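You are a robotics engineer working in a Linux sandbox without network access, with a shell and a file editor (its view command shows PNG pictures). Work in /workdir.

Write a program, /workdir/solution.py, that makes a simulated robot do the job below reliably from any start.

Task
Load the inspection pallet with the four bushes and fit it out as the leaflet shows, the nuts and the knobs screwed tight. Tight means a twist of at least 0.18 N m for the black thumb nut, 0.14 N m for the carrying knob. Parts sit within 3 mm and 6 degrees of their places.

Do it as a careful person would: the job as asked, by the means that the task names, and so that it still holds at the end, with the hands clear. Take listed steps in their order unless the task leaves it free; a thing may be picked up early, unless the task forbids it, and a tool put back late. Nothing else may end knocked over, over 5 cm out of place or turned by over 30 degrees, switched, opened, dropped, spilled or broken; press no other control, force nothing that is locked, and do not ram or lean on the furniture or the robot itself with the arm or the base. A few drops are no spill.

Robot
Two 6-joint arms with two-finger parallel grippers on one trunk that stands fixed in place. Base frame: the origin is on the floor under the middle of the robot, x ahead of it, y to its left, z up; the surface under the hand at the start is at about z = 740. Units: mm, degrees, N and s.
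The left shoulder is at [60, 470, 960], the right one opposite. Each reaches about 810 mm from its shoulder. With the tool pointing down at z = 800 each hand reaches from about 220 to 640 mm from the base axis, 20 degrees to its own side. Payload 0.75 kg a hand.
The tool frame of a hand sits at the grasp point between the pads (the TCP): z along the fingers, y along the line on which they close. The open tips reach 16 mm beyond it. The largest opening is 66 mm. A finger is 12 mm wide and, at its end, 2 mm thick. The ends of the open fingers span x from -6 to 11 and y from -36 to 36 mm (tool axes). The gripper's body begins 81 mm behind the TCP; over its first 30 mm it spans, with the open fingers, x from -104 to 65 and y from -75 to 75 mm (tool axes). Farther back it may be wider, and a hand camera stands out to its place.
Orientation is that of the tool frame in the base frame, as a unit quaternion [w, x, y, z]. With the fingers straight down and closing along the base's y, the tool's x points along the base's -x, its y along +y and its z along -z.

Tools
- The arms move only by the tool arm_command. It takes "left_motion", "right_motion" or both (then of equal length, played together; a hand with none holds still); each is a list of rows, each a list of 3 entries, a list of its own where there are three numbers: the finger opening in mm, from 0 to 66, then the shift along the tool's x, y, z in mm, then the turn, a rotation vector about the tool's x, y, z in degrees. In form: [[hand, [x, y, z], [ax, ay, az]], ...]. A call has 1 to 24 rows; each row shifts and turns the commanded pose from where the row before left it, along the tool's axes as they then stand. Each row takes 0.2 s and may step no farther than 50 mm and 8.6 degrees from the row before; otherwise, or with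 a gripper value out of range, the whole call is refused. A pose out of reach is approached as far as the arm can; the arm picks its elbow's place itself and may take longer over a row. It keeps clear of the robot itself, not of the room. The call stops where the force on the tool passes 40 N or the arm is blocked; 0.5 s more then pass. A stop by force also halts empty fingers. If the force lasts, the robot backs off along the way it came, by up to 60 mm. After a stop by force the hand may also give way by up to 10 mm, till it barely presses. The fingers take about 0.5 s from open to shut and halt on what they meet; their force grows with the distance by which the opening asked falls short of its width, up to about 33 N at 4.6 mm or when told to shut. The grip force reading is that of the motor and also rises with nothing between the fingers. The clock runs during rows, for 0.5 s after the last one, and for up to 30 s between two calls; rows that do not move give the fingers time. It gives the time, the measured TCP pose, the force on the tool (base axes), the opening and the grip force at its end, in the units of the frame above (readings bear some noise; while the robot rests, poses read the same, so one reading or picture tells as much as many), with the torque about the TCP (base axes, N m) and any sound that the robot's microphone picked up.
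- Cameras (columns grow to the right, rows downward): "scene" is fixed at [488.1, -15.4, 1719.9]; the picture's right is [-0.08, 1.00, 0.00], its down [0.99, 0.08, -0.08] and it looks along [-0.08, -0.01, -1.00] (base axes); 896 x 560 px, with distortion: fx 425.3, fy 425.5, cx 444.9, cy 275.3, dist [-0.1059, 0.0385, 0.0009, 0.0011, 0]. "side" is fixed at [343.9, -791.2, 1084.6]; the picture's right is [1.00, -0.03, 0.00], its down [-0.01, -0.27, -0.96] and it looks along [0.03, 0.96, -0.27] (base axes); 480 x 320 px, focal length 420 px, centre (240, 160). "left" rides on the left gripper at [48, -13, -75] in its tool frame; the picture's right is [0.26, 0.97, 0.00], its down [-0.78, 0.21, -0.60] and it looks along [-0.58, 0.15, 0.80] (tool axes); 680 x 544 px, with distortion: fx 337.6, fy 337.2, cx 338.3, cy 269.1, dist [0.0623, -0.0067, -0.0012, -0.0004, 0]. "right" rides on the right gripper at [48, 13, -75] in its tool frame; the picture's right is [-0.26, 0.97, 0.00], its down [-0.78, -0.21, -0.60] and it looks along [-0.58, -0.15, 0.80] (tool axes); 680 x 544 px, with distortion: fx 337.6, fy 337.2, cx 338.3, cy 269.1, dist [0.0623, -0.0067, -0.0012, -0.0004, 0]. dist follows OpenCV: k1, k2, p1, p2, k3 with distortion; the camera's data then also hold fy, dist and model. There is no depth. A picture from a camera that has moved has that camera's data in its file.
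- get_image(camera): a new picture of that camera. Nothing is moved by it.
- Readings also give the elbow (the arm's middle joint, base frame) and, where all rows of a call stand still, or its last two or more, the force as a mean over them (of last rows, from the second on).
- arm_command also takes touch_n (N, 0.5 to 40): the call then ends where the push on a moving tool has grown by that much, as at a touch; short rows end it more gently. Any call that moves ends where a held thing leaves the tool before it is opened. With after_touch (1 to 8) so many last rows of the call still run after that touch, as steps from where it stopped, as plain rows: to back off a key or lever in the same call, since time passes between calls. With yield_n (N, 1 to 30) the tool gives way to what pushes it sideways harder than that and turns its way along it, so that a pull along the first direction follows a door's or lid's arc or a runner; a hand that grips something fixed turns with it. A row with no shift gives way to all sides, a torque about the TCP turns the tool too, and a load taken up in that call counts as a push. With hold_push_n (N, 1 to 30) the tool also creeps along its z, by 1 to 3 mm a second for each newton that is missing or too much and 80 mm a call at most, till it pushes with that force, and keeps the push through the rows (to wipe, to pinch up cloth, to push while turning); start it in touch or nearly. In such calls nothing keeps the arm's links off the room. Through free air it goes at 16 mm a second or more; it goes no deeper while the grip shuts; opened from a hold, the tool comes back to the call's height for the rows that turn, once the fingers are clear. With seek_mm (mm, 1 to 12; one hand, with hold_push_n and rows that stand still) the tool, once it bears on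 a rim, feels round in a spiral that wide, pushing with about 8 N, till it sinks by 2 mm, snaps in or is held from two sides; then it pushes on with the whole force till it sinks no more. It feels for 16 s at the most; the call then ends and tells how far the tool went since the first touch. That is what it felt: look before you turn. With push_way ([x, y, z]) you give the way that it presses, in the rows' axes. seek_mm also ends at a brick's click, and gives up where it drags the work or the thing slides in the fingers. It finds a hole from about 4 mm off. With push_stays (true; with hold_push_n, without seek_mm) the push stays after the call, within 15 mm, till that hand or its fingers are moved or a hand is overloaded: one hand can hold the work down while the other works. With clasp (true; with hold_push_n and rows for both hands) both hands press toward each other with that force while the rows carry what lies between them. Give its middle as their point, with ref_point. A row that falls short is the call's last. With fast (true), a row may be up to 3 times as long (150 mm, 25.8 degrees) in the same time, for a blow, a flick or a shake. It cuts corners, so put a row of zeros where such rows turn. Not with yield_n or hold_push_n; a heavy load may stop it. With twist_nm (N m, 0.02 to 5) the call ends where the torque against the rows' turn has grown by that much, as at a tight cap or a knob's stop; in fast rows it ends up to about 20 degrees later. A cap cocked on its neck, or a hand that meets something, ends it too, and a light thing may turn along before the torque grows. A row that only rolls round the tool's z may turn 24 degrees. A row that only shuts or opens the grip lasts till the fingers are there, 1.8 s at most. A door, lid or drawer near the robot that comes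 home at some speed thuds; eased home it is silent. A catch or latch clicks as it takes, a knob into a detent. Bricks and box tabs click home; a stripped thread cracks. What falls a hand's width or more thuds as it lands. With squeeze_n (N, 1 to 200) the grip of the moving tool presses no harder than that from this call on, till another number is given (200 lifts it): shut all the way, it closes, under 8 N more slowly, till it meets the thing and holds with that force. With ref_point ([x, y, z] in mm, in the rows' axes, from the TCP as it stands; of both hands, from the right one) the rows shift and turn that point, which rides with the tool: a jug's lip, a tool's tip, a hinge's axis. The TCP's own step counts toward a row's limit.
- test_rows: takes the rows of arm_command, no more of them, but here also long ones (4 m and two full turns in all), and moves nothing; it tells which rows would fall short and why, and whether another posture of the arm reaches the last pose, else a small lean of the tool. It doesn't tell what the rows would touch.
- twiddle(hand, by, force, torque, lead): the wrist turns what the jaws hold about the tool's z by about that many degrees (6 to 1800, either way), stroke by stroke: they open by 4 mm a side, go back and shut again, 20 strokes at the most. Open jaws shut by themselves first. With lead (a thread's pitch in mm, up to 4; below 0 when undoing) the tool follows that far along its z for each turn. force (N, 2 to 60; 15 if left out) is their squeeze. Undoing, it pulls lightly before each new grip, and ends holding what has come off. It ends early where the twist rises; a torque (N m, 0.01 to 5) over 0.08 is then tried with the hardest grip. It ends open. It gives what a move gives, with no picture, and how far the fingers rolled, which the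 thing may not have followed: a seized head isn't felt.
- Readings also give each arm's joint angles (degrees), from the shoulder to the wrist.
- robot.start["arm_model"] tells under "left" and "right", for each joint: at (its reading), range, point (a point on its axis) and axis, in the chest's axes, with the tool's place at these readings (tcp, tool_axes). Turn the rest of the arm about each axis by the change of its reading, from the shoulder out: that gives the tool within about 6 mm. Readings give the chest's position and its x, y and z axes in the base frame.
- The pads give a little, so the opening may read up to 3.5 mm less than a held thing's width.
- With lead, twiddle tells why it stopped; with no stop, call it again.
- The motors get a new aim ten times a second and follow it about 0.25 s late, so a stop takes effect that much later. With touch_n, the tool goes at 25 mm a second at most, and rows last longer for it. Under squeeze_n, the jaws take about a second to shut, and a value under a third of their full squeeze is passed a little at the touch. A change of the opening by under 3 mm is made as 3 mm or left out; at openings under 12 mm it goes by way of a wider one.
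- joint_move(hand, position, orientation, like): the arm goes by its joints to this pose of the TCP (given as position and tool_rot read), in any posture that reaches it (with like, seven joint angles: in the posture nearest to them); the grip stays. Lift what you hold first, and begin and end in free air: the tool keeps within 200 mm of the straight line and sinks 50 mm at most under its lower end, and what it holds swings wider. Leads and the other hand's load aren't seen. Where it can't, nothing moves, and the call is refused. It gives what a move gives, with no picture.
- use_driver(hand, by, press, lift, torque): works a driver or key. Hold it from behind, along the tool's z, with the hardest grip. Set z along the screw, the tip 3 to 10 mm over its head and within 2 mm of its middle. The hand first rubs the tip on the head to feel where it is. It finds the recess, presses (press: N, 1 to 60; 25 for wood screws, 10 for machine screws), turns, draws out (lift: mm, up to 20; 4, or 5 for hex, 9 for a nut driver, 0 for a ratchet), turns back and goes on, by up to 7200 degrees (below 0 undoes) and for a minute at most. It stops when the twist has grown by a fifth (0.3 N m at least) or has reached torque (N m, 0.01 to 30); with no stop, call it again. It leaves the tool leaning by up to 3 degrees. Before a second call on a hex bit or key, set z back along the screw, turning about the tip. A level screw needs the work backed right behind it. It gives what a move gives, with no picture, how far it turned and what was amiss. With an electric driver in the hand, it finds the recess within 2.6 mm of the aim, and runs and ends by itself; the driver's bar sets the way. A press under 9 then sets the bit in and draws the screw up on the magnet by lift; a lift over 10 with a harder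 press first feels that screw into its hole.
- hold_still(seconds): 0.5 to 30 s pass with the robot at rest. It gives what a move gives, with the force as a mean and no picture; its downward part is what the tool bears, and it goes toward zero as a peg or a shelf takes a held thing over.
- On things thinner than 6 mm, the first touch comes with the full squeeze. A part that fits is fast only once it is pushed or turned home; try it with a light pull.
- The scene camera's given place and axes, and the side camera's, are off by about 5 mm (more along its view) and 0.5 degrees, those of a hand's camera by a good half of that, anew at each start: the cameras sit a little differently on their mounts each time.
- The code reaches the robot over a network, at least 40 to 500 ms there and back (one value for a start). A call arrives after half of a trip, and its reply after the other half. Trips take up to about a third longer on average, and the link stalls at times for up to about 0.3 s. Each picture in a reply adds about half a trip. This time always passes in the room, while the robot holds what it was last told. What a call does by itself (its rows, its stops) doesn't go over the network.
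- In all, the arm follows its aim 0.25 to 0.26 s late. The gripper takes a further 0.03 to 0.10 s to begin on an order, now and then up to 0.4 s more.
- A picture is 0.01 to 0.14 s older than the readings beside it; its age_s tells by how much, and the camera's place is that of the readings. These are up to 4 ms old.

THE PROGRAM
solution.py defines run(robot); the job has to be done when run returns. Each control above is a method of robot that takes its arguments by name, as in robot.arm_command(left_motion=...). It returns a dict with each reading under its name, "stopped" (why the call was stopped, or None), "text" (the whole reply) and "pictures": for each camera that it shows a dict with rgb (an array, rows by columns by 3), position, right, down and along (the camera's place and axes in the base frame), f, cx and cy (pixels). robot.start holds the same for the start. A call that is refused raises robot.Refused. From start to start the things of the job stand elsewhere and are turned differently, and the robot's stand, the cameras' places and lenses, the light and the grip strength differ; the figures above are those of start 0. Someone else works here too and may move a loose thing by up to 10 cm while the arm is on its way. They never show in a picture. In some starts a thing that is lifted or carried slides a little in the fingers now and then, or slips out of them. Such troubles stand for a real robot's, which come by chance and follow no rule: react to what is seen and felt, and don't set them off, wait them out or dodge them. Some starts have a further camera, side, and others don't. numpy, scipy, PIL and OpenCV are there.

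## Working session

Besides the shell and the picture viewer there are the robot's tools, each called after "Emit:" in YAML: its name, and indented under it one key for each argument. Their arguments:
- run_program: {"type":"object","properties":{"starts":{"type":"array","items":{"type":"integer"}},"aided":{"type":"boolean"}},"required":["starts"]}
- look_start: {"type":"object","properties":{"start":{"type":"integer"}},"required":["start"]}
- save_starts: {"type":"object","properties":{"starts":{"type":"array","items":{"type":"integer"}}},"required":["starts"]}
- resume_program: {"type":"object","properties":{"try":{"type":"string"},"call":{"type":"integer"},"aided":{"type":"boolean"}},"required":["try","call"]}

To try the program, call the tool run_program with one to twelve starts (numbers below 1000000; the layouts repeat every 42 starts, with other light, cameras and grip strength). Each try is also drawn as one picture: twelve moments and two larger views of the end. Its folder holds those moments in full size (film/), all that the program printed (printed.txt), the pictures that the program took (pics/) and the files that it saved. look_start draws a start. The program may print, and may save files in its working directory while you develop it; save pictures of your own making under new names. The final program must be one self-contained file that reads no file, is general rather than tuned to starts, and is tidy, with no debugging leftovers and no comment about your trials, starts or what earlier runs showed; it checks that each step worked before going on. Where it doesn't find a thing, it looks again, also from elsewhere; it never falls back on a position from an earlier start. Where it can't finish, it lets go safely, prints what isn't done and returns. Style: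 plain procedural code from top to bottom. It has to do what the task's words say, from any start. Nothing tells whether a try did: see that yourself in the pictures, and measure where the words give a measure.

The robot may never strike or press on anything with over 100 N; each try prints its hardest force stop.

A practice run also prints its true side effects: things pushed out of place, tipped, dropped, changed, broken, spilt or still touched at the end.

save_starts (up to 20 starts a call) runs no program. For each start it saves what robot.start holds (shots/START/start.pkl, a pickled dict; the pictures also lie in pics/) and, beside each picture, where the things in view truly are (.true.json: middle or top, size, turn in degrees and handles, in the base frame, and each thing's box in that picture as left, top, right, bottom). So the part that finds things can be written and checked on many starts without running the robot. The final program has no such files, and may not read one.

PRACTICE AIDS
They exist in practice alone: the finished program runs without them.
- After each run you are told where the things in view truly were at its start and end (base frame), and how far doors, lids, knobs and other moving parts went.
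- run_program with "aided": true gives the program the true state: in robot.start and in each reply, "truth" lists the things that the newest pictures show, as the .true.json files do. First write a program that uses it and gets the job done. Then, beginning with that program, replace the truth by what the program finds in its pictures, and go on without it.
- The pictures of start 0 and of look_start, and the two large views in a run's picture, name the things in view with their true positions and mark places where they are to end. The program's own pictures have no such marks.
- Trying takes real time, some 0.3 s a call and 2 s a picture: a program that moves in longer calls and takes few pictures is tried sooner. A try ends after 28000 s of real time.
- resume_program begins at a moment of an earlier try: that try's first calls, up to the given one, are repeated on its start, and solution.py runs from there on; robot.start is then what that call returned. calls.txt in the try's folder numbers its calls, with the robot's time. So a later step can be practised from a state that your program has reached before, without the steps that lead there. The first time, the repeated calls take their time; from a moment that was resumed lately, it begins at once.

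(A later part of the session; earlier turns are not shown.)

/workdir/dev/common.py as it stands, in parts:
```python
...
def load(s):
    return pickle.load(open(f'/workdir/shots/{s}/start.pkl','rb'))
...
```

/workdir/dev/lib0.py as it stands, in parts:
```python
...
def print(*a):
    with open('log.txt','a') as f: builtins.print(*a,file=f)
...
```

```bash
cd /workdir; ls dev runs; cat dev/e_nut3.py; cat dev/L.sh dev/N.sh dev/ed.py dev/mont.py dev/common.py dev/S.py
```

```text
dev:
L.sh
N.sh
S.py
a.py
common.py
debug.py
e_nut.py
e_nut2.py
e_nut3.py
e_plant.py
ed.py
fing.py
geo0.py
geo1.py
kin.py
lib0.py
mont.py
palviews.pkl
sc0.py
shape.py
t_fing.py
t_k.py
t_pal.py
t_q.py
t_scene.py
vis0.py

runs:
002_start1
004_start0
005_start1
005_start17
005_start25
006_start11
006_start27
006_start6
007_start2
007_start25
007_start37
008_start2
008_start25
009_start25
010_start2
010_start25
010_start37
011_start2
012_start2
013_start2
014_start2
015_start2
016_start2
017_start2
018_start44
018_start86
019_start2

def tr(*words):
    return [(t['centre'], t['yaw']) for t in D['truth'] or [] if any(w in t['name'] for w in words)][:1]
def experiment(robot):
    job = begin(robot); arm = job['arms'][1]; seat = job['open'][0]; D['n'] = 482
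    arm['aim'] = pose_of('right', read_joints(arm) + [0.48, 0.05, -0.02, -0.19, -0.74, 0.27]); arm['opening'] = 38.
    def show(tag): log(tag, D['n'], (inv(pallet_pose(job)) @ true_pose(arm))[:3, 3].round(1), 'Tz %.2f' % reading(arm, 'wrist_torque')[2], 'g %.1f' % reading(arm, 'opening'), 'lead %.2f' % (aim_joints(arm) - read_joints(arm))[5], 'J6 %.1f' % read_joints(arm)[5], tr('nut'))
    def roll(a, still=2): play(arm, [aim_joints(arm) + (0, 0, 0, 0, 0, a)] * still)
    hand_view(arm); home = true_pose(arm)
    set_grip(arm, 0); show('S shut')
    roll(140); roll(150); show('S')
    c = true_pose(arm)[:3, 3] * (1, 1, 0) + (0, 0, 810.); h = heading(c - SHOULDER['right'])
    def regrip(x, z, lean=0, yaw=0):
        set_grip(arm, 38)
        axes = tool_axes(h + yaw, lean); arm['point'] = np.array([x, 0, z])
        goal = frame(c - axes @ arm['point'], axes)
        b = true_pose(arm); w = twist_of(goal @ inv(b), c); n = int(norm(w[3:]) / 8) + 2
        follow(arm, [joints_for(arm, twist(w * k / n, c) @ b) for k in range(1, n + 1)])
        settle(arm, goal, 0.8, 0.8); set_grip(arm, 0)
    def swing(a, n):
        b = true_pose(arm); lead = aim_joints(arm) - read_joints(arm)
        play(arm, [joints_for(arm, twist(np.array([0, 0, 0, 0, 0, -a * k / n]), c) @ b) + lead for k in range(1, n + 1)]); show('S swing %s %s' % (a, n))
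    KP = np.radians([43, 265, 227, 78, 37, 10.4])
    def stroke(tag, step, n, F=0, wob=0, lean=0, yaw=0, rock=0):
        regrip(0 if lean == 0 else 1.5, 10, lean, yaw); t = D['time']
        b = true_pose(arm); lead = aim_joints(arm) - read_joints(arm); J = joint_slopes(arm, read_joints(arm), c)
        lead -= F * np.degrees(J[2]) / 1000 / KP
        play(arm, [joints_for(arm, twist(np.r_[0, 0, 0, b[:3, 0] * rock * np.sin(k * np.pi / 2)], c) @ twist(np.array([0, 0, 0, 0, 0, -1.2 - step * k - wob * (k % 2)]), c) @ b) + lead for k in range(1, n + 1)])
        show('S %s %.0fs' % (tag, D['time'] - t))
    for rep in range(2):
        stroke('slow', 0.15, 96)
        stroke('mid', 0.5, 96)
        stroke('quick', 2, 24)
        stroke('down', 0.3, 72, F=6)
        stroke('up', 0.3, 72, F=-5)
        stroke('rock', 0.3, 72, rock=4)
        stroke('lean', 0.3, 72, lean=40, yaw=75)
#!/bin/bash
# L.sh run from to : compact log lines between call numbers
awk -v a=$2 -v b=$3 '{if($2 ~ /^[0-9]+$/ && $1!="down") n=$2} n>=a && n<=b' /workdir/runs/$1/log.txt | sed 's/ T \[[^]]*\]//; s/ |.*//; s/ sd .*//; s/  */ /g; s/\[ /[/g; s/ \]/]/g' | cut -c1-${4:-200}
grep -E "^S|!|Trace|Error" /workdir/runs/$1/log.txt | sed "s/  */ /g; s/\.0,/,/g; s/\.0\]/]/g; s/\[ /[/g; s/ \]/]/g; s/\[(\[.*, \([78]..\)\]/\1/; s/\.0)\]//" | cut -c1-${2:-200}
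import glob
def F(n): return glob.glob(f'/workdir/src/{n}*.py')[0] if n[0].isdigit() else '/workdir/dev/'+n
def rep(n,*pairs):
    p=F(n);s=open(p).read()
    for a,b in zip(pairs[::2],pairs[1::2]):
        assert a in s,('missing',a)
        s=s.replace(a,b)
    open(p,'w').write(s)
def cut(n,a,b,new):
    p=F(n);s=open(p).read();i=s.index(a);j=s.index(b,i+1) if b else len(s)
    open(p,'w').write(s[:i]+new+s[j:])
import sys,glob,cv2,numpy as np
from common import tile
n=int(sys.argv[1]); sc=float(sys.argv[2]); fs=sys.argv[3:]
ims=[]
for f in fs:
    im=cv2.imread(f)
    if im.shape[0]==544: im=np.ascontiguousarray(im[::-1,::-1])
    im=cv2.resize(im,(int(680*sc),int(544*sc)) if ims==[] and im.shape[0]==544 else (ims[0].shape[1::-1] if ims else (int(im.shape[1]*sc),int(im.shape[0]*sc))),interpolation=cv2.INTER_AREA if sc<1 else cv2.INTER_CUBIC)
    cv2.putText(im,f.split('/')[-1][:-4],(5,18),0,0.55,(0,255,255),1)
    ims.append(im)
cv2.imwrite('/workdir/v/m.png',tile(ims,n))
import pickle, json, numpy as np, cv2
def load(s):
    return pickle.load(open(f'/workdir/shots/{s}/start.pkl','rb'))
def truth(s,cam='scene'):
    return json.load(open(f'/workdir/shots/{s}/pics/000_{cam}.true.json'))['things']
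def proj(p,P):
    P=np.asarray(P,float)
    R=np.array([p['right'],p['down'],p['along']])
    q=(P-np.array(p['position']))@R.T
    x=q[...,0]/q[...,2];y=q[...,1]/q[...,2]
    if 'dist' in p:
        k1,k2,p1,p2,k3=p['dist']
        r=x*x+y*y
        g=1+k1*r+k2*r*r+k3*r**3
        x,y=x*g+2*p1*x*y+p2*(r+2*x*x),y*g+p1*(r+2*y*y)+2*p2*x*y
    return np.stack([p['f']*x+p['cx'],p.get('fy',p['f'])*y+p['cy']],-1)
def ortho(p,x0,x1,y0,y1,z,s=1.0):
    xs=np.arange(x1,x0,-1/s);ys=np.arange(y1,y0,-1/s)
    X,Y=np.meshgrid(xs,ys,indexing='ij')
    uv=proj(p,np.stack([X,Y,np.full_like(X,z)],-1)).astype(np.float32)
    return cv2.remap(p['rgb'],uv[...,0],uv[...,1],cv2.INTER_CUBIC)
def save(n,im): cv2.imwrite('/workdir/v/'+n,np.ascontiguousarray(im[...,::-1]) if im.ndim==3 else im)
def tile(ims,n):
    while len(ims)%n: ims=ims+[np.zeros_like(ims[0])]
    return np.vstack([np.hstack(ims[i:i+n]) for i in range(0,len(ims),n)])
def plot(series,title='',w=560,h=260):
    im=np.full((h,w,3),255,np.uint8);a=np.concatenate(series);lo,hi=a.min()-.02,a.max()+.02
    st=10**np.floor(np.log10((hi-lo)/1.5));st*=(hi-lo)/st>9 and 5 or 1
    Y=lambda v:(h-8-(np.asarray(v)-lo)/(hi-lo)*(h-28))
    for g in np.arange(np.ceil(lo/st)*st,hi,st):cv2.line(im,(35,int(Y(g))),(w,int(Y(g))),(220,220,220));cv2.putText(im,'%.2g'%round(g,6),(0,int(Y(g))+4),0,.38,(0,0,0))
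    for s,c in zip(series,[(0,0,255),(255,0,0),(0,150,0),(0,0,0),(200,0,200)]):
        P=np.stack([np.linspace(38,w-5,len(s)),Y(s)],1).astype(np.int32);cv2.polylines(im,[P],False,c,1,cv2.LINE_AA)
        for p in P:cv2.circle(im,tuple(p.tolist()),2,c,-1)
    cv2.putText(im,title,(45,14),0,.5,(0,0,0));return im
import glob
for _f in sorted(glob.glob('/workdir/src/[0-9]*.py')): exec(compile(open(_f).read(),_f,'exec'))
```

```bash
cd /workdir; cat dev/e_nut2.py; ls dev/e_*; cat dev/e_nut1.py 2>/dev/null; ls runs/010_start25 | head -30
```

```text
def tr(*words):
    return [(t['centre'], t['yaw']) for t in D['truth'] or [] if any(w in t['name'] for w in words)][:1]
def experiment(robot):
    job = begin(robot); arm = job['arms'][1]; seat = job['open'][0]; D['n'] = 482
    arm['aim'] = pose_of('right', read_joints(arm) + [0.48, 0.05, -0.02, -0.19, -0.74, 0.27]); arm['opening'] = 38.
    def show(tag): log(tag, D['n'], (inv(pallet_pose(job)) @ true_pose(arm))[:3, 3].round(1), 'Tz %.2f' % reading(arm, 'wrist_torque')[2], 'g %.1f' % reading(arm, 'opening'), 'lead %.2f' % (aim_joints(arm) - read_joints(arm))[5], 'J6 %.1f' % read_joints(arm)[5], tr('nut'))
    def roll(a, still=2): play(arm, [aim_joints(arm) + (0, 0, 0, 0, 0, a)] * still)
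    hand_view(arm); home = true_pose(arm)
    set_grip(arm, 0); show('S shut')
    roll(140); roll(150); show('S')
    c = true_pose(arm)[:3, 3] * (1, 1, 0) + (0, 0, 810.); h = heading(c - SHOULDER['right'])
    def regrip(x, z, lean=0, yaw=0):
        set_grip(arm, 38)
        axes = tool_axes(h + yaw, lean); arm['point'] = np.array([x, 0, z])
        goal = frame(c - axes @ arm['point'], axes)
        b = true_pose(arm); w = twist_of(goal @ inv(b), c); n = int(norm(w[3:]) / 8) + 2
        follow(arm, [joints_for(arm, twist(w * k / n, c) @ b) for k in range(1, n + 1)])
        settle(arm, goal, 0.8, 0.8); set_grip(arm, 0); show('S shut x %s z %s lean %s' % (x, z, lean))
    def swing(a, n):
        b = true_pose(arm); lead = aim_joints(arm) - read_joints(arm)
        play(arm, [joints_for(arm, twist(np.array([0, 0, 0, 0, 0, -a * k / n]), c) @ b) + lead for k in range(1, n + 1)]); show('S swing %s %s' % (a, n))
    KP = np.radians([43, 265, 227, 78, 37, 10.4])
    set_grip(arm, 38)
    arm['point'] = np.array([0, 0, 15.5]); axes = tool_axes(h + 60, 0); c = seat_pose(job, seat)[:3, 3] * (1, 1, 0) + (0, 0, 814)
    goal = frame(c - axes @ arm['point'], axes)
    b = true_pose(arm); roll(-100); roll(-97)
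    steer(arm, raised(goal, 12)); v = hand_view(arm); track_pallet(job, arm, v); part = {'kind': 'nut', 'pose': seat_pose(job, seat)}; track_part(v, part, 2, 10)
    goal = frame(part['pose'][:3, 3] + (0, 0, 14) - axes @ arm['point'], axes)
    set_grip(arm, 19)
    settle(arm, raised(goal, 2.5), 0.5, 1.0); show('S above')
    steer(arm, raised(true_pose(arm), -3), 1); show('S touch')
    spin = 0
    for F in (4, 8, 15, 25, 32):
        q = read_joints(arm); J = joint_slopes(arm, q, carry(true_pose(arm), arm['point']))
        a = q - arm['droop'] - F * np.degrees(J[2]) / 1000 / KP; a[5] = aim_joints(arm)[5]
        play(arm, [a] * 3); show('S press %d %s' % (F, reading(arm, 'ft_force')))
        if F > 10:
            for k in range(7): roll(4); show('S Fz %.0f' % reading(arm, 'ft_force')[2])
    for k in range(4): roll(20); show('S Fz %.0f' % reading(arm, 'ft_force')[2])
    hand_view(arm)
dev/e_nut.py
dev/e_nut2.py
dev/e_nut3.py
dev/e_plant.py
calls.txt
film
film.png
fits.pkl
job_0017.pkl
job_0063.pkl
job_0103.pkl
job_0135.pkl
job_0165.pkl
job_0206.pkl
job_0243.pkl
job_0282.pkl
job_0323.pkl
job_0364.pkl
job_0394.pkl
log.txt
o
o0007.jpg
o0009.jpg
o0015.jpg
o0017.jpg
o0023.jpg
o0025.jpg
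o0042.jpg
o0044.jpg
o0059.jpg
o0063.jpg
o0069.jpg
o0071.jpg
o0080.jpg
```

View /workdir/start0/pics/000_scene.png

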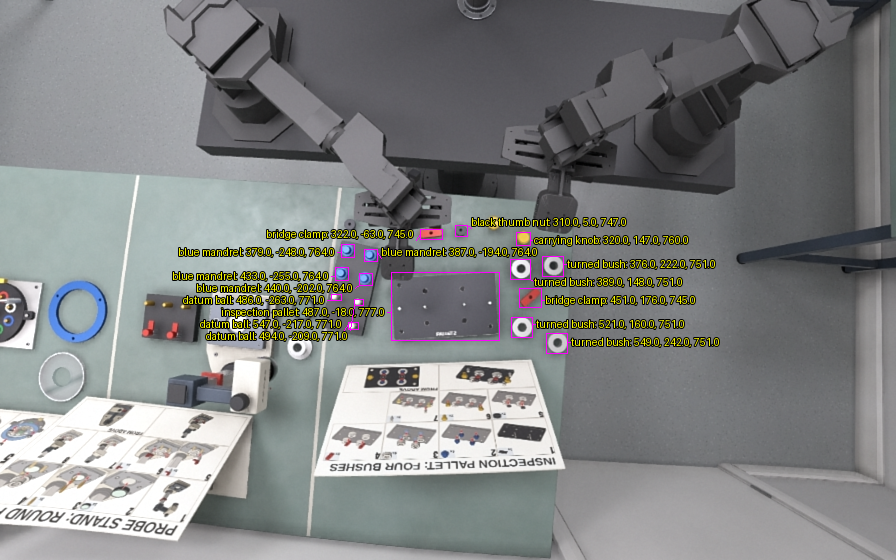

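```bash
cd /workdir; dev/L.sh 010_start25 17 103 170; cat dev/e_nut.py
```

```text
 fit 17 track_pallet [-0.14 0.33 0.35 0.08 0.02 -0.03] hits 292 share 0.95
 pallet True moved [0.18 0.11 -0.31 0.02 -0.08 0.03] point [40.27 -32.74 120.51]
STEP 17 mandrel sim 42 real 45
PLAN mandrel left cost 39 lean 32 take -66 put -6 [342. -178. 759.] -> [-42. 36. 0.] 2.1s
 go 18 r [423.9 -54.8 893.] miss [-0.1 -0.77 0.49] rot 0.2 F [3.8 4.2 0.7] g 66.0/0
 go 20 r [257. -647.3 958.] miss [0.63 -4.68 6.25] rot 1.5 F [-1.6 2.8 -2.1] g 66.0/0
 go 22 l [336.4 -164. 832.5] miss [0.78 0.51 -2.15] rot 0.8 F [3.2 -7.2 0.3] g 54.0/0
 fit 23 track_part [1.81 0.26 -0.78 -0.08 -0.13 0.] hits 124 share 0.86
 part mandrel True [344.14 -177.33 758.22] on pallet [163.32 -111.74 -1.78]
 go 24 l [344.1 -177.3 796.] miss [-0.22 4.53 -8.61] rot 0.7 F [-4.7 10.1 2.3] g 54.0/0
 fit 25 track_part [0.46 -1.1 2.91 0.05 0. 0.] hits 111 share 0.77
 part mandrel True [344.6 -178.44 761.13] on pallet [164.42 -111.27 1.13]
 grip 26 40 F [1. -5.5 -0.1] g 40.0/0
 go 27 l [344.6 -178.4 798.9] miss [-1.2 2.49 4.7] rot 0.3 F [5.4 -12.4 -2.4] g 40.0/0
 go 28 l [344.6 -178.4 798.9] miss [-1.05 1.22 2.3] rot 0.3 F [6.7 -15.4 -2.8] g 40.0/0
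 go 29 l [344.6 -178.4 771.2] miss [-0.79 3.38 -8.5] rot 0.7 F [-1.1 2.4 -1.1] g 40.0/0
 go 30 l [344.6 -178.4 767.7] miss [-1. 1.49 -3.6] rot 0.6 F [4.6 -10.8 -1.4] g 40.0/0
 go 31 l [344.6 -178.4 767.7] miss [0.01 -0.39 1.6] rot 0.2 F [5.5 -13.9 -2.4] g 40.0/0
 go 32 l [344.6 -178.4 767.7] miss [0.24 -0.61 1.5] rot 0.1 F [3.3 -9.3 -2.2] g 40.0/0
 go 33 l [344.6 -178.4 767.7] miss [0.46 -0.56 -1.41] rot 0.3 F [2.2 -7.1 -3.5] g 40.0/0
 go 34 l [344.6 -178.4 767.7] miss [0.33 1.27 -3.69] rot 0.5 F [3.8 -9.1 -1.5] g 40.0/0
 go 35 l [344.6 -178.4 767.7] miss [0.36 0.07 1.3] rot 0.3 F [5.1 -12.7 -0.9] g 40.0/0
 go 36 l [344.6 -178.4 767.7] miss [-0.43 1.85 -3.98] rot 0.4 F [2.4 -6.9 -1.5] g 40.0/0
 go 37 l [344.6 -178.4 767.7] miss [-0.39 0.99 -4.89] rot 0.2 F [-1. 3.6 -0.4] g 40.0/0
 grip 38 0 F [-2.3 7.6 -0.5] g 26.2/33
 go 39 l [344.9 -179.3 795.6] miss [1.04 -1.33 5.59] rot 0.4 F [-0.6 1.2 -2.1] g 26.2/33
 go 40 l [343.8 -177.9 872.8] miss [-0.65 -0.39 0.3] rot 0.3 F [-0.7 1.3 -2.7] g 26.2/32
 go 41 l [494. 27. 815.5] miss [2.36 0.92 -5.55] rot 1.1 F [2. -2.6 -0.8] g 26.2/33
 fit 42 track_held [1.93 0.18 1.45 0.71 -1.74 -0.45] hits 65 share 0.50
 fit 42 track_held [2.98 -0. -0.75 -0.31 -14.66 0.11] hits 102 share 0.82
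 held mandrel grip pt [10.34 0.04 18.2] axis [-19.41 -0.37] on pallet [-40.86 33.93 47.69] tilt 14.7
 fit 42 track_pallet [-1.67 1.14 0.66 -0.05 0.02 -0.36] hits 127 share 0.92
 pallet True moved [0.92 1.42 -0.61 0.02 0.05 0.36] point [-39.54 38.11 36.44]
 go 43 l [493. 27.4 770.] miss [1.78 1.12 -3.53] rot 0.3 F [3.2 -2.8 0.1] g 26.2/32
 fit 44 track_held [0.22 -0.02 -0.13 -0.14 0.14 0.04] hits 95 share 0.77
 held mandrel grip pt [10.57 0.04 18.05] axis [-19.55 -0.52] on pallet [-40.95 33.91 24.59] tilt 0.1
 fit 44 track_pallet [1.13 -0.48 -0.38 -0.05 -0.06 0.1] hits 106 share 0.87
 pallet True moved [-0.41 -1.05 0.38 -0.06 0.05 -0.1] point [-41.34 32.87 13.97]
 go 45 l [493.1 27.3 764.] miss [0.48 1.08 -2.42] rot 0.2 F [-1.2 1.4 -1.1] g 26.2/33
 go 46 l [493.1 27.3 761.5] miss [1.03 -0.56 1.46] rot 0.3 F [1.6 -0.7 -0.8] g 26.2/33
 go 47 l [493.1 27.3 761.5] miss [1.12 -0.65 1.35] rot 0.1 F [-0.3 0.1 -1.6] g 26.2/33
 go 48 l [493.1 27.3 761.5] miss [-0.92 -0.49 -1.91] rot 0.3 F [-2.4 2.3 -0.4] g 26.2/33
 go 49 l [493.1 27.3 761.5] miss [-1.98 1.05 -2.15] rot 0.4 F [0.7 -0.5 -1.2] g 26.2/32
 go 50 l [493.1 27.3 761.5] miss [0.24 -0.54 3.61] rot 0.3 F [6.2 -6.5 -1.3] g 26.2/33
 go 51 l [493.1 27.3 761.5] miss [1.79 -0.5 2.35] rot 0.4 F [5. -4.4 -1.3] g 26.2/33
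 go 52 l [493.1 27.3 761.5] miss [0.25 0.98 -2.52] rot 0.2 F [1.1 -0.8 0.7] g 26.2/33
 go 53 l [493.1 27.3 761.5] miss [-0.9 2.41 -4.66] rot 0.4 F [-1.5 1.6 0.9] g 26.2/33
 down 3 [-0.28 -0.76 -5.31] F [0.6 -1.4 3.1] g 26.2/33
 down 6 [0.39 -0.72 -6.35] F [2.6 -2.8 4.7] g 26.2/33
 down 9 [1.35 -0.89 -6.59] F [-0.5 0.7 4.3] g 26.2/33
 down 12 [2.23 -1.16 -6.61] F [-1.8 3.6 7.7] g 26.2/33
 down 15 [3.11 -1.16 -7.02] F [-6.9 7. 10.1] g 26.2/33
 fit 59 track_held [-0.62 0.09 -0.64 0.04 0.05 0.01] hits 90 share 0.75
 held mandrel grip pt [9.96 0.13 17.4] axis [-19.61 -0.48] on pallet [-38.81 40.29 10.95] tilt 1.5
 fit 59 track_pallet [-0.4 0.61 -0.09 0.13 0.06 0.04] hits 86 share 0.78
 pallet True moved [0.63 0.43 0.04 0.06 -0.13 -0.04] point [-37.9 40.81 0.]
 push 60 l [497.6 23.4 760.] miss [-0.19 0. -0.3] rot 0.0 F [-4.3 4.5 0.5] g 26.2/33
 grip 61 40 F [-3.2 4.7 0.2] g 40.2/0
 go 62 l [502.2 24. 822.7] miss [0.08 -1.45 6.43] rot 0.4 F [2.2 -2.1 -0.9] g 40.2/0
 fit 63 track_pallet [0.53 0.45 0.1 0.01 0.01 0.08] hits 120 share 0.89
 pallet True moved [0.5 -0.47 -0.1 0.01 -0.01 -0.08] point [-39.47 44.83 56.2]
 fit 63 track_part [0.7 -2.35 0.34 0.08 0.06 0.] hits 19 share 0.13
 part mandrel False [492.84 27.55 760.] on pallet [-41.77 35.76 0.]
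STEP 63 mandrel sim 121 real 151
PLAN mandrel right cost 7 lean 8 take 41 put 14 [396. -181. 759.] -> [42. 36. 0.] 0.6s
 go 64 l [501.9 25.2 892.4] miss [-0.48 -1.3 3.61] rot 0.4 F [7.1 -8.4 0.9] g 40.2/0
 go 66 l [257. 647.3 958.] miss [1.05 3.54 4.81] rot 1.6 F [0.6 -0.1 -2.1] g 40.2/0
 go 68 r [393.1 -184. 835.2] miss [-1.95 -2.48 -6.47] rot 0.9 F [0. -1.5 -1.4] g 54.0/0
 fit 69 track_part [0.85 0.96 0.01 0.27 -0.35 0.] hits 139 share 0.90
 part mandrel True [396.91 -180.48 759.01] on pallet [166.77 -59.05 -0.99]
 go 70 r [396.9 -180.5 795.5] miss [-1.36 -2.65 -3.45] rot 0.5 F [1.1 2.2 -0.8] g 54.0/0
 fit 71 track_part [-0.19 -0.12 0.11 0.27 -0.41 -0.] hits 125 share 0.86
 part mandrel True [396.69 -180.62 759.13] on pallet [166.91 -59.27 -0.87]
 grip 72 40 F [1.4 -0.4 -1.] g 40.0/0
 go 73 r [396.7 -180.6 795.6] miss [-0.84 -1.98 -2.15] rot 0.2 F [1.2 1.8 0.] g 40.0/0
 go 74 r [396.7 -180.6 767.9] miss [-1.71 -1.25 -0.44] rot 0.5 F [1. 0.1 -1.2] g 40.0/0
 go 75 r [396.7 -180.6 764.4] miss [-0.89 -0.39 0.35] rot 0.2 F [3.7 2.5 -1.] g 40.0/0
 grip 76 0 F [1.4 0.4 0.] g 26.5/34
 go 77 r [397.4 -180.4 786.] miss [1.44 1.32 0.2] rot 0.2 F [-1. -0.8 -1.4] g 26.5/33
 go 78 r [395.9 -181.8 872.5] miss [0.83 0.77 -0.62] rot 0.1 F [-1. -1.1 -2.] g 26.5/33
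 go 79 r [493.2 -56.1 807.9] miss [-0.85 0.87 2.96] rot 0.5 F [-4. -4.1 -1.1] g 26.5/33
 fit 80 track_held [0.3 -0.01 0.18 0.37 -1.95 -0.05] hits 81 share 0.80
 held mandrel grip pt [4.92 -0.01 12.19] axis [-6.53 0.3] on pallet [42.96 36.76 39.8] tilt 2.0
 fit 80 track_pallet [0.27 0.34 -0.3 0.03 0.08 -0.04] hits 47 share 0.96
 pallet True moved [0.3 -0.28 0.37 0.08 -0.03 0.04] point [43.31 36.85 29.18]
 go 81 r [492.9 -56.1 770.] miss [0.55 -1.05 2.86] rot 0.3 F [5.9 6.4 -0.6] g 26.5/33
 fit 82 track_held [-0.01 0. -0.08 0.1 -0.2 -0.01] hits 82 share 0.81
 held mandrel grip pt [4.91 -0. 12.12] axis [-6.33 0.4] on pallet [40.89 35.47 18.21] tilt 0.4
 fit 82 track_pallet [0.1 -0.31 0.08 -0.05 -0.02 0.05] hits 27 share 1.00
 fit 82 track_pallet [0.24 -0.45 -0.08 -0.04 -0.02 0.06] hits 27 share 1.00
 pallet False moved [-0. 0. -0. 0. 0. 0.] point [40.96 35.51 7.21]
 go 83 r [492.9 -56.1 764.] miss [0.41 -1.94 0.04] rot 0.3 F [6.1 5.9 -1.] g 26.5/33
 go 84 r [492.9 -56.1 761.5] miss [0.54 0.39 0.95] rot 0.3 F [-2.8 -3.2 -0.8] g 26.5/33
 go 85 r [492.9 -56.1 761.5] miss [0.4 0.83 -0.25] rot 0.2 F [0.3 0.4 -1.] g 26.5/33
 go 86 r [492.9 -56.1 761.5] miss [-0.49 0.37 -1.83] rot 0.1 F [-5.7 -6. -0.6] g 26.5/33
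 go 87 r [492.9 -56.1 761.5] miss [0.83 1.59 0.87] rot 0.4 F [-1.5 -0.9 -0.9] g 26.5/33
 go 88 r [492.9 -56.1 761.5] miss [-1.32 -0.96 -0.54] rot 0.3 F [3.1 2.2 -0.9] g 26.5/33
 go 89 r [492.9 -56.1 761.5] miss [0.08 0.28 4.53] rot 0.2 F [5.2 4.5 -2.] g 26.5/33
 go 90 r [492.9 -56.1 761.5] miss [-0.86 -0.81 -1.67] rot 0.2 F [5. 6.5 -1.4] g 26.5/33
 go 91 r [492.9 -56.1 761.5] miss [0.08 0.31 3.32] rot 0.2 F [4. 3.1 -2.3] g 26.5/33
 down 3 [0.1 -0. -0.8] F [-5.5 -5.2 0.5] g 26.5/33
 down 6 [0.56 0.56 -0.2] F [2.3 1.7 1.9] g 26.5/33
 down 9 [0.72 0.74 -3.11] F [1.7 1.4 2.1] g 26.5/33
 down 12 [0.02 -0.04 -7.2] F [-5. -6.1 1.7] g 26.5/33
 down 15 [0.02 -0.15 -8.8] F [-6.4 -6.8 3.6] g 26.5/33
 down 18 [0.48 0.3 -8.9] F [-5. -5. 6.4] g 26.5/33
 down 21 [0.58 0.41 -8.9] F [-7.3 -7.6 8.7] g 26.5/32
 fit 99 track_held [0.09 0.05 -0.21 -0.03 -0.15 0.01] hits 74 share 0.74
 held mandrel grip pt [5. 0.05 11.91] axis [-6.18 0.37] on pallet [41.84 36.42 0.48] tilt 0.1
 fit 99 track_pallet [0. -0.05 -0.03 -0.02 -0. 0.02] hits 28 share 1.00
 fit 99 track_pallet [-0.01 -0.09 -0.03 -0.02 -0.01 0.05] hits 28 share 1.00
 pallet False moved [0. 0. 0. 0. -0. 0.] point [41.86 36.42 -10.52]
 push 100 r [493.3 -56. 749.5] miss [0.25 0.16 0.13] rot 0.2 F [9.7 9.1 0.] g 26.5/34
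 grip 101 40 F [8.4 9.4 -1.2] g 39.5/0
 go 102 r [493.4 -56.6 803.4] miss [-0.08 0.47 1.03] rot 0.3 F [7.3 6.9 -0.2] g 39.5/0
 fit 103 track_pallet [0.02 0.18 -0.12 -0.02 -0.01 0.04] hits 47 share 1.00
 pallet True moved [0.22 -0.04 0.09 -0.01 0.02 -0.04] point [43.21 36.53 42.42]
 fit 103 track_part [0.42 0.41 -0.01 0.02 -0.44 -0.] hits 125 share 0.86
 part mandrel True [493.27 -55.71 759.99] on pallet [41.72 36.35 -0.01]
STEP 103 mandrel sim 184 real 235
PLAN mandrel right cost 12 lean 12 take -35 put 44 [392. -235. 759.] -> [-42. -36. 0.] 0.2s

def tr(*words):
    return [(t['name'][-6:], t['centre'], t['yaw'], t.get('tilt')) for t in D['truth'] or [] if any(w in t['name'] for w in words)]
def swing(arm, centre, angle, drop=0, begin=None, **o):
    begin = true_pose(arm) if begin is None else begin; n = int(abs(angle) / 8) + 1
    try:
        follow(arm, [joints_for(arm, twist(np.array([0, 0, -drop, 0, 0, angle]) * k / n, centre) @ begin) for k in range(1, n + 1)], learn=0, **o)
    except Trouble as e:
        return False
    return True
def experiment(robot):
    job = begin(robot); arm = job['arms'][1]; seat = job['open'][0]
    def show(tag): log(tag, D['n'], D['time'], (inv(pallet_pose(job)) @ true_pose(arm))[:3, 3], state(arm), 'lead', aim_joints(arm) - read_joints(arm), 'J6 %.1f' % read_joints(arm)[5], tr('nut', 'pallet'))
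    hand_view(arm); show('S')
    follow(arm, [read_joints(arm)], learn=0); show('S relax')
    centre = carry(true_pose(arm), arm['point'])
    swing(arm, centre, -120, 1, twist_nm=0.25); show('S first')
    a0 = arm['aim']; rad = (centre - SHOULDER['right']) * (1, 1, 0); rad /= norm(rad)
    for way in (rad, np.cross((0, 0, 1), rad), np.array([0, 0, 1.])):
        for d in (1, 2, 3, 4, 6, 3, 0, -2, -4, -6, -3, 0):
            play(arm, [joints_of('right', shifted(a0, way * d))] * 3); show('S lat %s %d' % (way.round(1), d))
    for k in range(12):
        set_grip(arm, 38)
        c = seat_pose(job, seat)[:3, 3]
        z = [t for t in D['truth'] if 'nut' in t['name']][0]['centre'][2] - 1 - 7
        h = heading(c - SHOULDER['right'])
        def at(yaw): return frame((c[0], c[1], z + 4 + 15.5), tool_axes(yaw, 0))
        now = heading(-true_pose(arm)[:, 0]); now = h + wrapped(now - h)
        arm['point'] = np.array([0, 0, 12.])
        follow(arm, [joints_for(arm, at(y)) for y in np.linspace(now, h + 150, int(abs(h + 150 - now) / 8) + 2)])
        settle(arm, at(h + 150), 0.6); show('S back')
        set_grip(arm, 0); show('S shut')
        ok = swing(arm, true_pose(arm)[:3, 3], -300, 1, twist_nm=0.25); show('S stroke %s' % ok)
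        hand_view(arm); show('S pic')
        if not ok: break
    _save(job)
    for k in range(24):
        arm['reply'] = robot.arm_command(right_motion=[[0, [0, 0, 0], [0, 0, 3]]] + [[0, [0, 0, 0], [0, 0, 0]]] * 2); arm['aim'] = arm['aim'] @ upright(0, 0, 0, 3); show('S more')
    hand_view(arm); show('S pic')
```

```bash
cd /workdir; cat dev/e_plant.py; ls -la runs/018_start44 | head -20; cat dev/t_k.py | head -40; cat dev/t_scene.py
```

```text
def experiment(robot):
    job=new_job(robot);D['job']=job;park(job['arms'][0]);arm=job['arms'][1]
    set_grip(arm,0)
    L=[]
    for cfg,(g,w) in enumerate(((frame((470,-120,900),tool_axes(40,0)),2),(frame((470,-120,900),tool_axes(40,0)),8),(frame((560,-50,900),tool_axes(40,22)),8))):
        travel(arm,g); q=aim_joints(arm)
        def step(d):
            nonlocal q
            q=q+d; e=np.eye(6)[5]*w/2
            play(arm,[q+e,q-e,q+e,q])
            L.append((cfg,q,read_joints(arm),reading(arm,'joint angles'),reading(arm,'position'),reading(arm,'ft_force')));pickle.dump(L,open('plant.pkl','wb'))
        step(np.zeros(6))
        for j,d,n in ((0,.04,4),(0,-.04,7),(4,.1,8),(4,-.1,8),(3,.1,5),(2,.15,6),(2,-.15,7)):
            for i in range(n):step(np.eye(6)[j]*d)
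total 1284
drwxr-xr-x  4 agent agent    4096 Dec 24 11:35 .
drwxr-xr-x 29 agent agent    4096 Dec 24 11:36 ..
-rw-r--r--  1 agent agent    3277 Jan  1  1970 calls.txt
drwxr-xr-x  2 agent agent    4096 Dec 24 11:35 film
-rw-r--r--  1 agent agent 1183201 Jan  1  1970 film.png
-rw-r--r--  1 agent agent     800 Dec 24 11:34 log.txt
drwxr-xr-x  2 agent agent    4096 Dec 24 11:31 pics
-rw-r--r--  1 agent agent   49112 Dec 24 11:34 plant.pkl
-rw-r--r--  1 agent agent       0 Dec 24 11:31 printed.txt
-rw-r--r--  1 agent agent   54850 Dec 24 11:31 solution.py
import sys,re; sys.path.insert(0,'/workdir/dev')
exec(open('/workdir/dev/S.py').read())
np.set_printoptions(suppress=True,precision=3,linewidth=200)
L=[];T=[]
arm={'name':'right','errors':np.zeros(9)}
for l in open('/workdir/runs/012_start2/log.txt'):
    if not l.startswith('S ') or 'pic' in l or 'False' in l: continue
    g=lambda k: np.array(re.search(k+r' \[([^\]]*)\]',l).group(1).split(),float)
    q=np.array([34.8,36,84,3.9,60.2,float(re.search(r'J6 (\S+)',l).group(1))])
    J=joint_slopes(arm,q,pose_of('right',q)[:3,3]); J[:3]*=180/np.pi/1000
    L.append(g('lead')); T.append(np.r_[-J.T@np.r_[g('F'),g('T')],g('F'),g('T')])
L=np.array(L);T=np.array(T)
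A=np.c_[L,np.ones(len(L))]
for j in range(12):
    c=np.linalg.lstsq(A,T[:,j],rcond=None)[0]; print(j,c,'res',np.std(A@c-T[:,j]).round(3),'of',np.std(T[:,j]).round(3))
from t_fing import *
from common import truth
ims=[]
for s in map(int,sys.argv[1:]):
    p=load(s)['pictures']['scene'];v=view_of(p);t=time.time();pl=colour_plan(v);T=truth(s)
    top=bench_top(pl);pal,sc=find_slab(v,pl,(236,140),pl['dark']&top);rack,s2=find_slab(v,pl,(200,92),(pl['dark']+2.*pl['blue'])*(top&~slab_mask(pal,(236,140))))
    B=find_boards(pl);bar=np.any([outline_mask(b) for b in B]+[~morph(top,cv2.MORPH_DILATE,20)],0);F=find_parts(v,pl,bar)
    im=sample(v['rgb'],project(v,GRID)).astype(np.uint8);im[pl['bench']]=im[pl['bench']]*[.6,1,.6]
    for b in B:cv2.polylines(im,[b],True,(255,0,255))
    for q,z in((pal,(236,140)),(rack,(200,92))):im[cv2.Canny(slab_mask(q,z).astype(np.uint8)*255,9,99)>0]=(255,255,0)
    im=np.ascontiguousarray(im[::-1,::-1])
    for f in F:
        c=(np.array(im.shape[1::-1])-1-cells_of(f['pose'][:3,3])).astype(int);cv2.putText(im,f['kind'][:2]+'%d'%f['sides'][0],tuple((c+[8,4]).tolist()),0,.42,(255,40,40),1)
    cv2.putText(im,str(s),(65,68),0,0.6,(255,255,0),2);ims.append(im[50:,60:660])
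    print(s,(pal[:2,3]-T[0]['centre'][:2]).round(),round(wrapped(heading(pal[:,0])-T[0]['yaw'],180),1),round(sc,2),round(s2,2),round(time.time()-t,2))
save('m.png',tile(ims,3))
```

```bash
cd /workdir; cat > /tmp/a.py <<'E'
import sys; sys.path.insert(0,'/workdir/dev')
exec(open('/workdir/dev/S.py').read())
import pickle
np.set_printoptions(suppress=True,precision=2,linewidth=200)
L=pickle.load(open('/workdir/runs/018_start44/plant.pkl','rb'))
for c in (2,):
    M=[l for l in L if l[0]==c]; print(M[0][1])
    for l in M: print((l[1]-M[0][1])[[0,2,3,4]], (l[2]-M[0][1])[:5], (l[4]-M[0][4]))
E
python3 /tmp/a.py
```

```text
[40.04 53.42 36.52  0.07 67.37  0.02]
[0. 0. 0. 0.] [-0.14  0.78 -0.55 -0.05  0.61] [0. 0. 0.]
[0.04 0.   0.   0.  ] [-0.11  0.85 -0.57 -0.03  0.31] [ 0.5  0.9 -0.3]
[0.08 0.   0.   0.  ] [-0.08  0.85 -0.8   0.12  0.87] [-0.9  0.9  0.5]
[0.12 0.   0.   0.  ] [-0.05  0.96 -1.05 -0.03  1.04] [-0.7  0.9  0.6]
[0.16 0.   0.   0.  ] [-0.04  0.81 -0.51 -0.09  0.28] [ 0.   1.4 -0.2]
[0.12 0.   0.   0.  ] [-0.03  1.01 -1.03 -0.13  0.87] [-0.3  1.1  0.1]
[0.08 0.   0.   0.  ] [-0.08  0.78 -0.85 -0.03  0.75] [-0.1  0.9  1.7]
[0.04 0.   0.   0.  ] [-0.04  1.03 -1.46 -0.12  1.38] [-0.4  0.8  2.1]
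[0. 0. 0. 0.] [-0.04  0.91 -1.25 -0.03  1.15] [-0.5  1.2  2.4]
[-0.04  0.    0.    0.  ] [-0.03  0.89 -0.88 -0.13  0.84] [-0.5  0.9  0.6]
[-0.08  0.    0.    0.  ] [-0.05  1.   -1.46  0.02  1.26] [-0.4  1.4  2.6]
[-0.12  0.    0.    0.  ] [-0.03  1.05 -1.09 -0.14  1.  ] [-0.5  0.9 -0.1]
[-0.12  0.    0.    0.1 ] [-0.12  0.78 -0.34  0.01  0.63] [-0.9 -0.1 -1.4]
[-0.12  0.    0.    0.2 ] [-0.17  0.95 -1.05  0.06  1.01] [0.1 0.1 0.8]
[-0.12  0.    0.    0.3 ] [-0.18  0.75 -1.2  -0.04  1.52] [-0.4 -0.8  3.4]
[-0.12  0.    0.    0.4 ] [-0.15  0.85 -1.24  0.    1.46] [-0.5 -0.3  2.6]
[-0.12  0.    0.    0.5 ] [-0.17  0.9  -1.02 -0.15  1.37] [-0.4 -1.2  0.7]
[-0.12  0.    0.    0.6 ] [-0.21  0.86 -1.07 -0.01  1.63] [-0.9 -1.6  1.1]
[-0.12  0.    0.    0.7 ] [-0.13  1.02 -1.04 -0.29  1.43] [-0.6 -1.3 -0.6]
[-0.12  0.    0.    0.8 ] [-0.16  0.8  -0.97 -0.07  1.86] [-1.9 -2.   0.9]
[-0.12  0.    0.    0.7 ] [-0.15  1.03 -1.5   0.02  1.65] [-0.5 -0.3  2. ]
[-0.12  0.    0.    0.6 ] [-0.14  0.83 -1.29 -0.16  1.71] [-0.7 -1.1  2.8]
[-0.12  0.    0.    0.5 ] [-0.18  0.81 -0.65 -0.1   1.32] [-1.2 -1.7 -0.6]
[-0.12  0.    0.    0.4 ] [-0.17  1.06 -1.33 -0.11  1.48] [-0.1 -0.8  0.7]
[-0.12  0.    0.    0.3 ] [-0.16  0.99 -1.   -0.17  1.  ] [ 0.4 -0.5  0. ]
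[-0.12  0.    0.    0.2 ] [-0.19  0.98 -1.78 -0.11  1.64] [ 0.8 -0.3  4.4]
[-0.12  0.    0.    0.1 ] [-0.18  1.03 -1.27  0.01  1.16] [0.4 0.  1.1]
[-0.12  0.    0.    0.  ] [-0.19  1.11 -1.04 -0.13  0.66] [ 1.3  0.1 -0.7]
[-0.12  0.    0.1   0.  ] [-0.14  1.04 -0.91 -0.06  0.82] [ 0.2  0.1 -0.9]
[-0.12  0.    0.2   0.  ] [-0.18  0.87 -0.4   0.15  0.41] [-0.1  0.2 -1.8]
[-0.12  0.    0.3   0.  ] [-0.18  1.02 -1.11  0.29  1.07] [-0.4  0.6  0.3]
[-0.12  0.    0.4   0.  ] [-0.17  0.88 -0.34  0.28  0.41] [-0.6  0.5 -2.2]
[-0.12  0.    0.5   0.  ] [-0.19  1.15 -1.23  0.45  0.98] [-0.2  1.2 -0.3]
[-0.12  0.15  0.5   0.  ] [-0.2   1.06 -1.28  0.4   1.27] [-0.6  0.6  0.7]
[-0.12  0.3   0.5   0.  ] [-0.21  1.2  -0.69  0.47  0.66] [-0.7  0.6 -3.9]
[-0.12  0.45  0.5   0.  ] [-0.2   1.02 -1.12  0.43  1.47] [-1.5 -0.1 -0.2]
[-0.12  0.6   0.5   0.  ] [-0.19  1.03 -0.44  0.47  0.58] [-1.1  0.5 -3.5]
[-0.12  0.75  0.5   0.  ] [-0.18  1.1  -0.08  0.37  0.51] [-1.8 -0.3 -6.6]
[-0.12  0.9   0.5   0.  ] [-0.17  1.02 -0.14  0.29  0.95] [-2.6 -1.1 -5.8]
[-0.12  0.75  0.5   0.  ] [-0.2   1.04 -0.16  0.44  0.77] [-2.2 -0.6 -5.7]
[-0.12  0.6   0.5   0.  ] [-0.17  1.1  -0.29  0.39  0.73] [-1.9 -0.2 -5.5]
[-0.12  0.45  0.5   0.  ] [-0.2   1.   -0.38  0.38  0.54] [-0.9  0.2 -3.5]
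[-0.12  0.3   0.5   0.  ] [-0.17  0.76 -1.14  0.33  1.32] [-0.9  0.5  3.1]
[-0.12  0.15  0.5   0.  ] [-0.2   1.   -1.02  0.4   1.08] [-0.7  0.5  0. ]
[-0.12  0.    0.5   0.  ] [-0.19  1.1  -1.28  0.4   1.09] [-0.2  1.   0.5]
[-0.12 -0.15  0.5   0.  ] [-0.19  1.02 -1.66  0.36  1.44] [0.  1.  3.4]
```

```bash
cd /workdir; cat > /tmp/a.py <<'E'
import sys; sys.path.insert(0,'/workdir/dev')
exec(open('/workdir/dev/S.py').read())
import pickle
np.set_printoptions(suppress=True,precision=2,linewidth=200)
for r in ('44','86'):
  L=pickle.load(open('/workdir/runs/018_start%s/plant.pkl'%r,'rb'))
  for c in (0,1,2):
    M=[l for l in L if l[0]==c]
    ja=np.array([np.delete(l[3],2) for l in M]); rj=np.array([l[2] for l in M]); q=np.array([l[1] for l in M])
    print(c,q[0],'ja-rj',(ja-rj).mean(0),(ja-rj).std(0),'ja-q',(ja-q).std(0),'diff',np.diff(ja-q,axis=0).std(0)/1.41)
for l in M[:14]: print(np.delete(l[3],2),l[4],l[5])
E
python3 /tmp/a.py; tail -3 runs/018_start44/calls.txt | cut -c1-300
```

```text
0 [40.49 40.68 57.62 -0.   81.09  0.49] ja-rj [ 0.02  0.03 -0.06  0.    0.09 -0.03] [0.03 0.06 0.1  0.04 0.11 0.07] ja-q [0.04 0.11 0.11 0.06 0.19 0.12] diff [0.02 0.02 0.06 0.03 0.14 0.14]
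1 [40.5  40.51 57.97  0.   80.92  0.49] ja-rj [-0.02  0.03 -0.07 -0.    0.1  -0.03] [0.03 0.06 0.1  0.05 0.1  0.05] ja-q [0.05 0.06 0.13 0.09 0.19 0.11] diff [0.02 0.02 0.1  0.06 0.16 0.11]
2 [40.04 53.42 36.52  0.07 67.37  0.02] ja-rj [ 0.02  0.02 -0.05  0.01  0.08 -0.05] [0.03 0.1  0.19 0.05 0.14 0.05] ja-q [0.05 0.09 0.31 0.06 0.3  0.19] diff [0.02 0.02 0.29 0.07 0.32 0.18]
0 [40.49 40.68 57.62  0.   81.09  0.49] ja-rj [-0.01  0.05 -0.06  0.01  0.08 -0.03] [0.03 0.05 0.09 0.05 0.08 0.06] ja-q [0.05 0.05 0.24 0.1  0.21 0.12] diff [0.03 0.01 0.16 0.05 0.18 0.13]
1 [40.54 40.55 57.94  0.37 80.89  0.55] ja-rj [ 0.   -0.01 -0.02  0.    0.06 -0.06] [0.04 0.06 0.11 0.04 0.1  0.05] ja-q [0.06 0.05 0.22 0.07 0.2  0.14] diff [0.03 0.02 0.14 0.04 0.19 0.14]
2 [40.04 53.41 36.4   0.39 67.51  0.04] ja-rj [-0.    0.03 -0.09  0.01  0.1  -0.04] [0.04 0.09 0.18 0.07 0.13 0.06] ja-q [0.06 0.24 0.37 0.08 0.31 0.17] diff [0.02 0.03 0.37 0.08 0.32 0.17]
[40.  55.7 34.5  0.  69.   0.3] [560.3 -50.7 892.4] [ 5.6  5.1 -0.2]
[40.  55.7 35.3  0.  68.   0.1] [560.5 -50.5 888.4] [11.   8.9 -0.3]
[40.  55.6 34.3  0.  69.1  0.2] [560.4 -50.9 894.2] [ 2.9  2.6 -0.8]
[40.  55.6 34.8  0.  68.6  0.3] [560.6 -50.4 892.4] [-1.5 -0.9 -1.4]
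[40.1 55.6 35.   0.  68.6  0.1] [559.1 -50.2 890.9] [-1.4 -1.3 -2.8]
[40.1 55.5 34.4  0.  69.1  0. ] [559.6 -50.  894.6] [-4.4 -3.5 -1.6]
[40.1 55.5 35.5 -0.1 68.4  0.5] [558.5 -50.8 889.2] [ 2.7  2.9 -1.6]
[40.1 55.4 35.   0.  68.7  0.5] [558.7 -50.3 892.3] [ 1.8  1.4 -0.5]
[40.1 55.4 35.3  0.  68.3  0.2] [558.9 -50.1 890.8] [ 8.6  7.3 -0.1]
[40.  55.4 35.4  0.1 68.2  0.6] [559.4 -50.4 891. ] [ 3.6  2.4 -1.8]
[40.  55.3 34.8 -0.2 68.6  0.3] [560.7 -50.5 894.8] [ 0.6 -0.3 -1. ]
[39.9 55.3 35.6 -0.1 68.3  0.2] [559.8 -52.1 890.3] [-1.9 -0.7 -2.4]
[39.9 55.3 35.2 -0.1 68.7  0.2] [560.2 -52.4 892.9] [-2.7 -2.8 -2.6]
[39.9 55.2 35.1  0.  69.   0.1] [559.5 -53.  893.1] [-0.1  0.1 -1. ]
142 203.4 s arm_command
143 204.8 s arm_command
144 206.1 s arm_command
```

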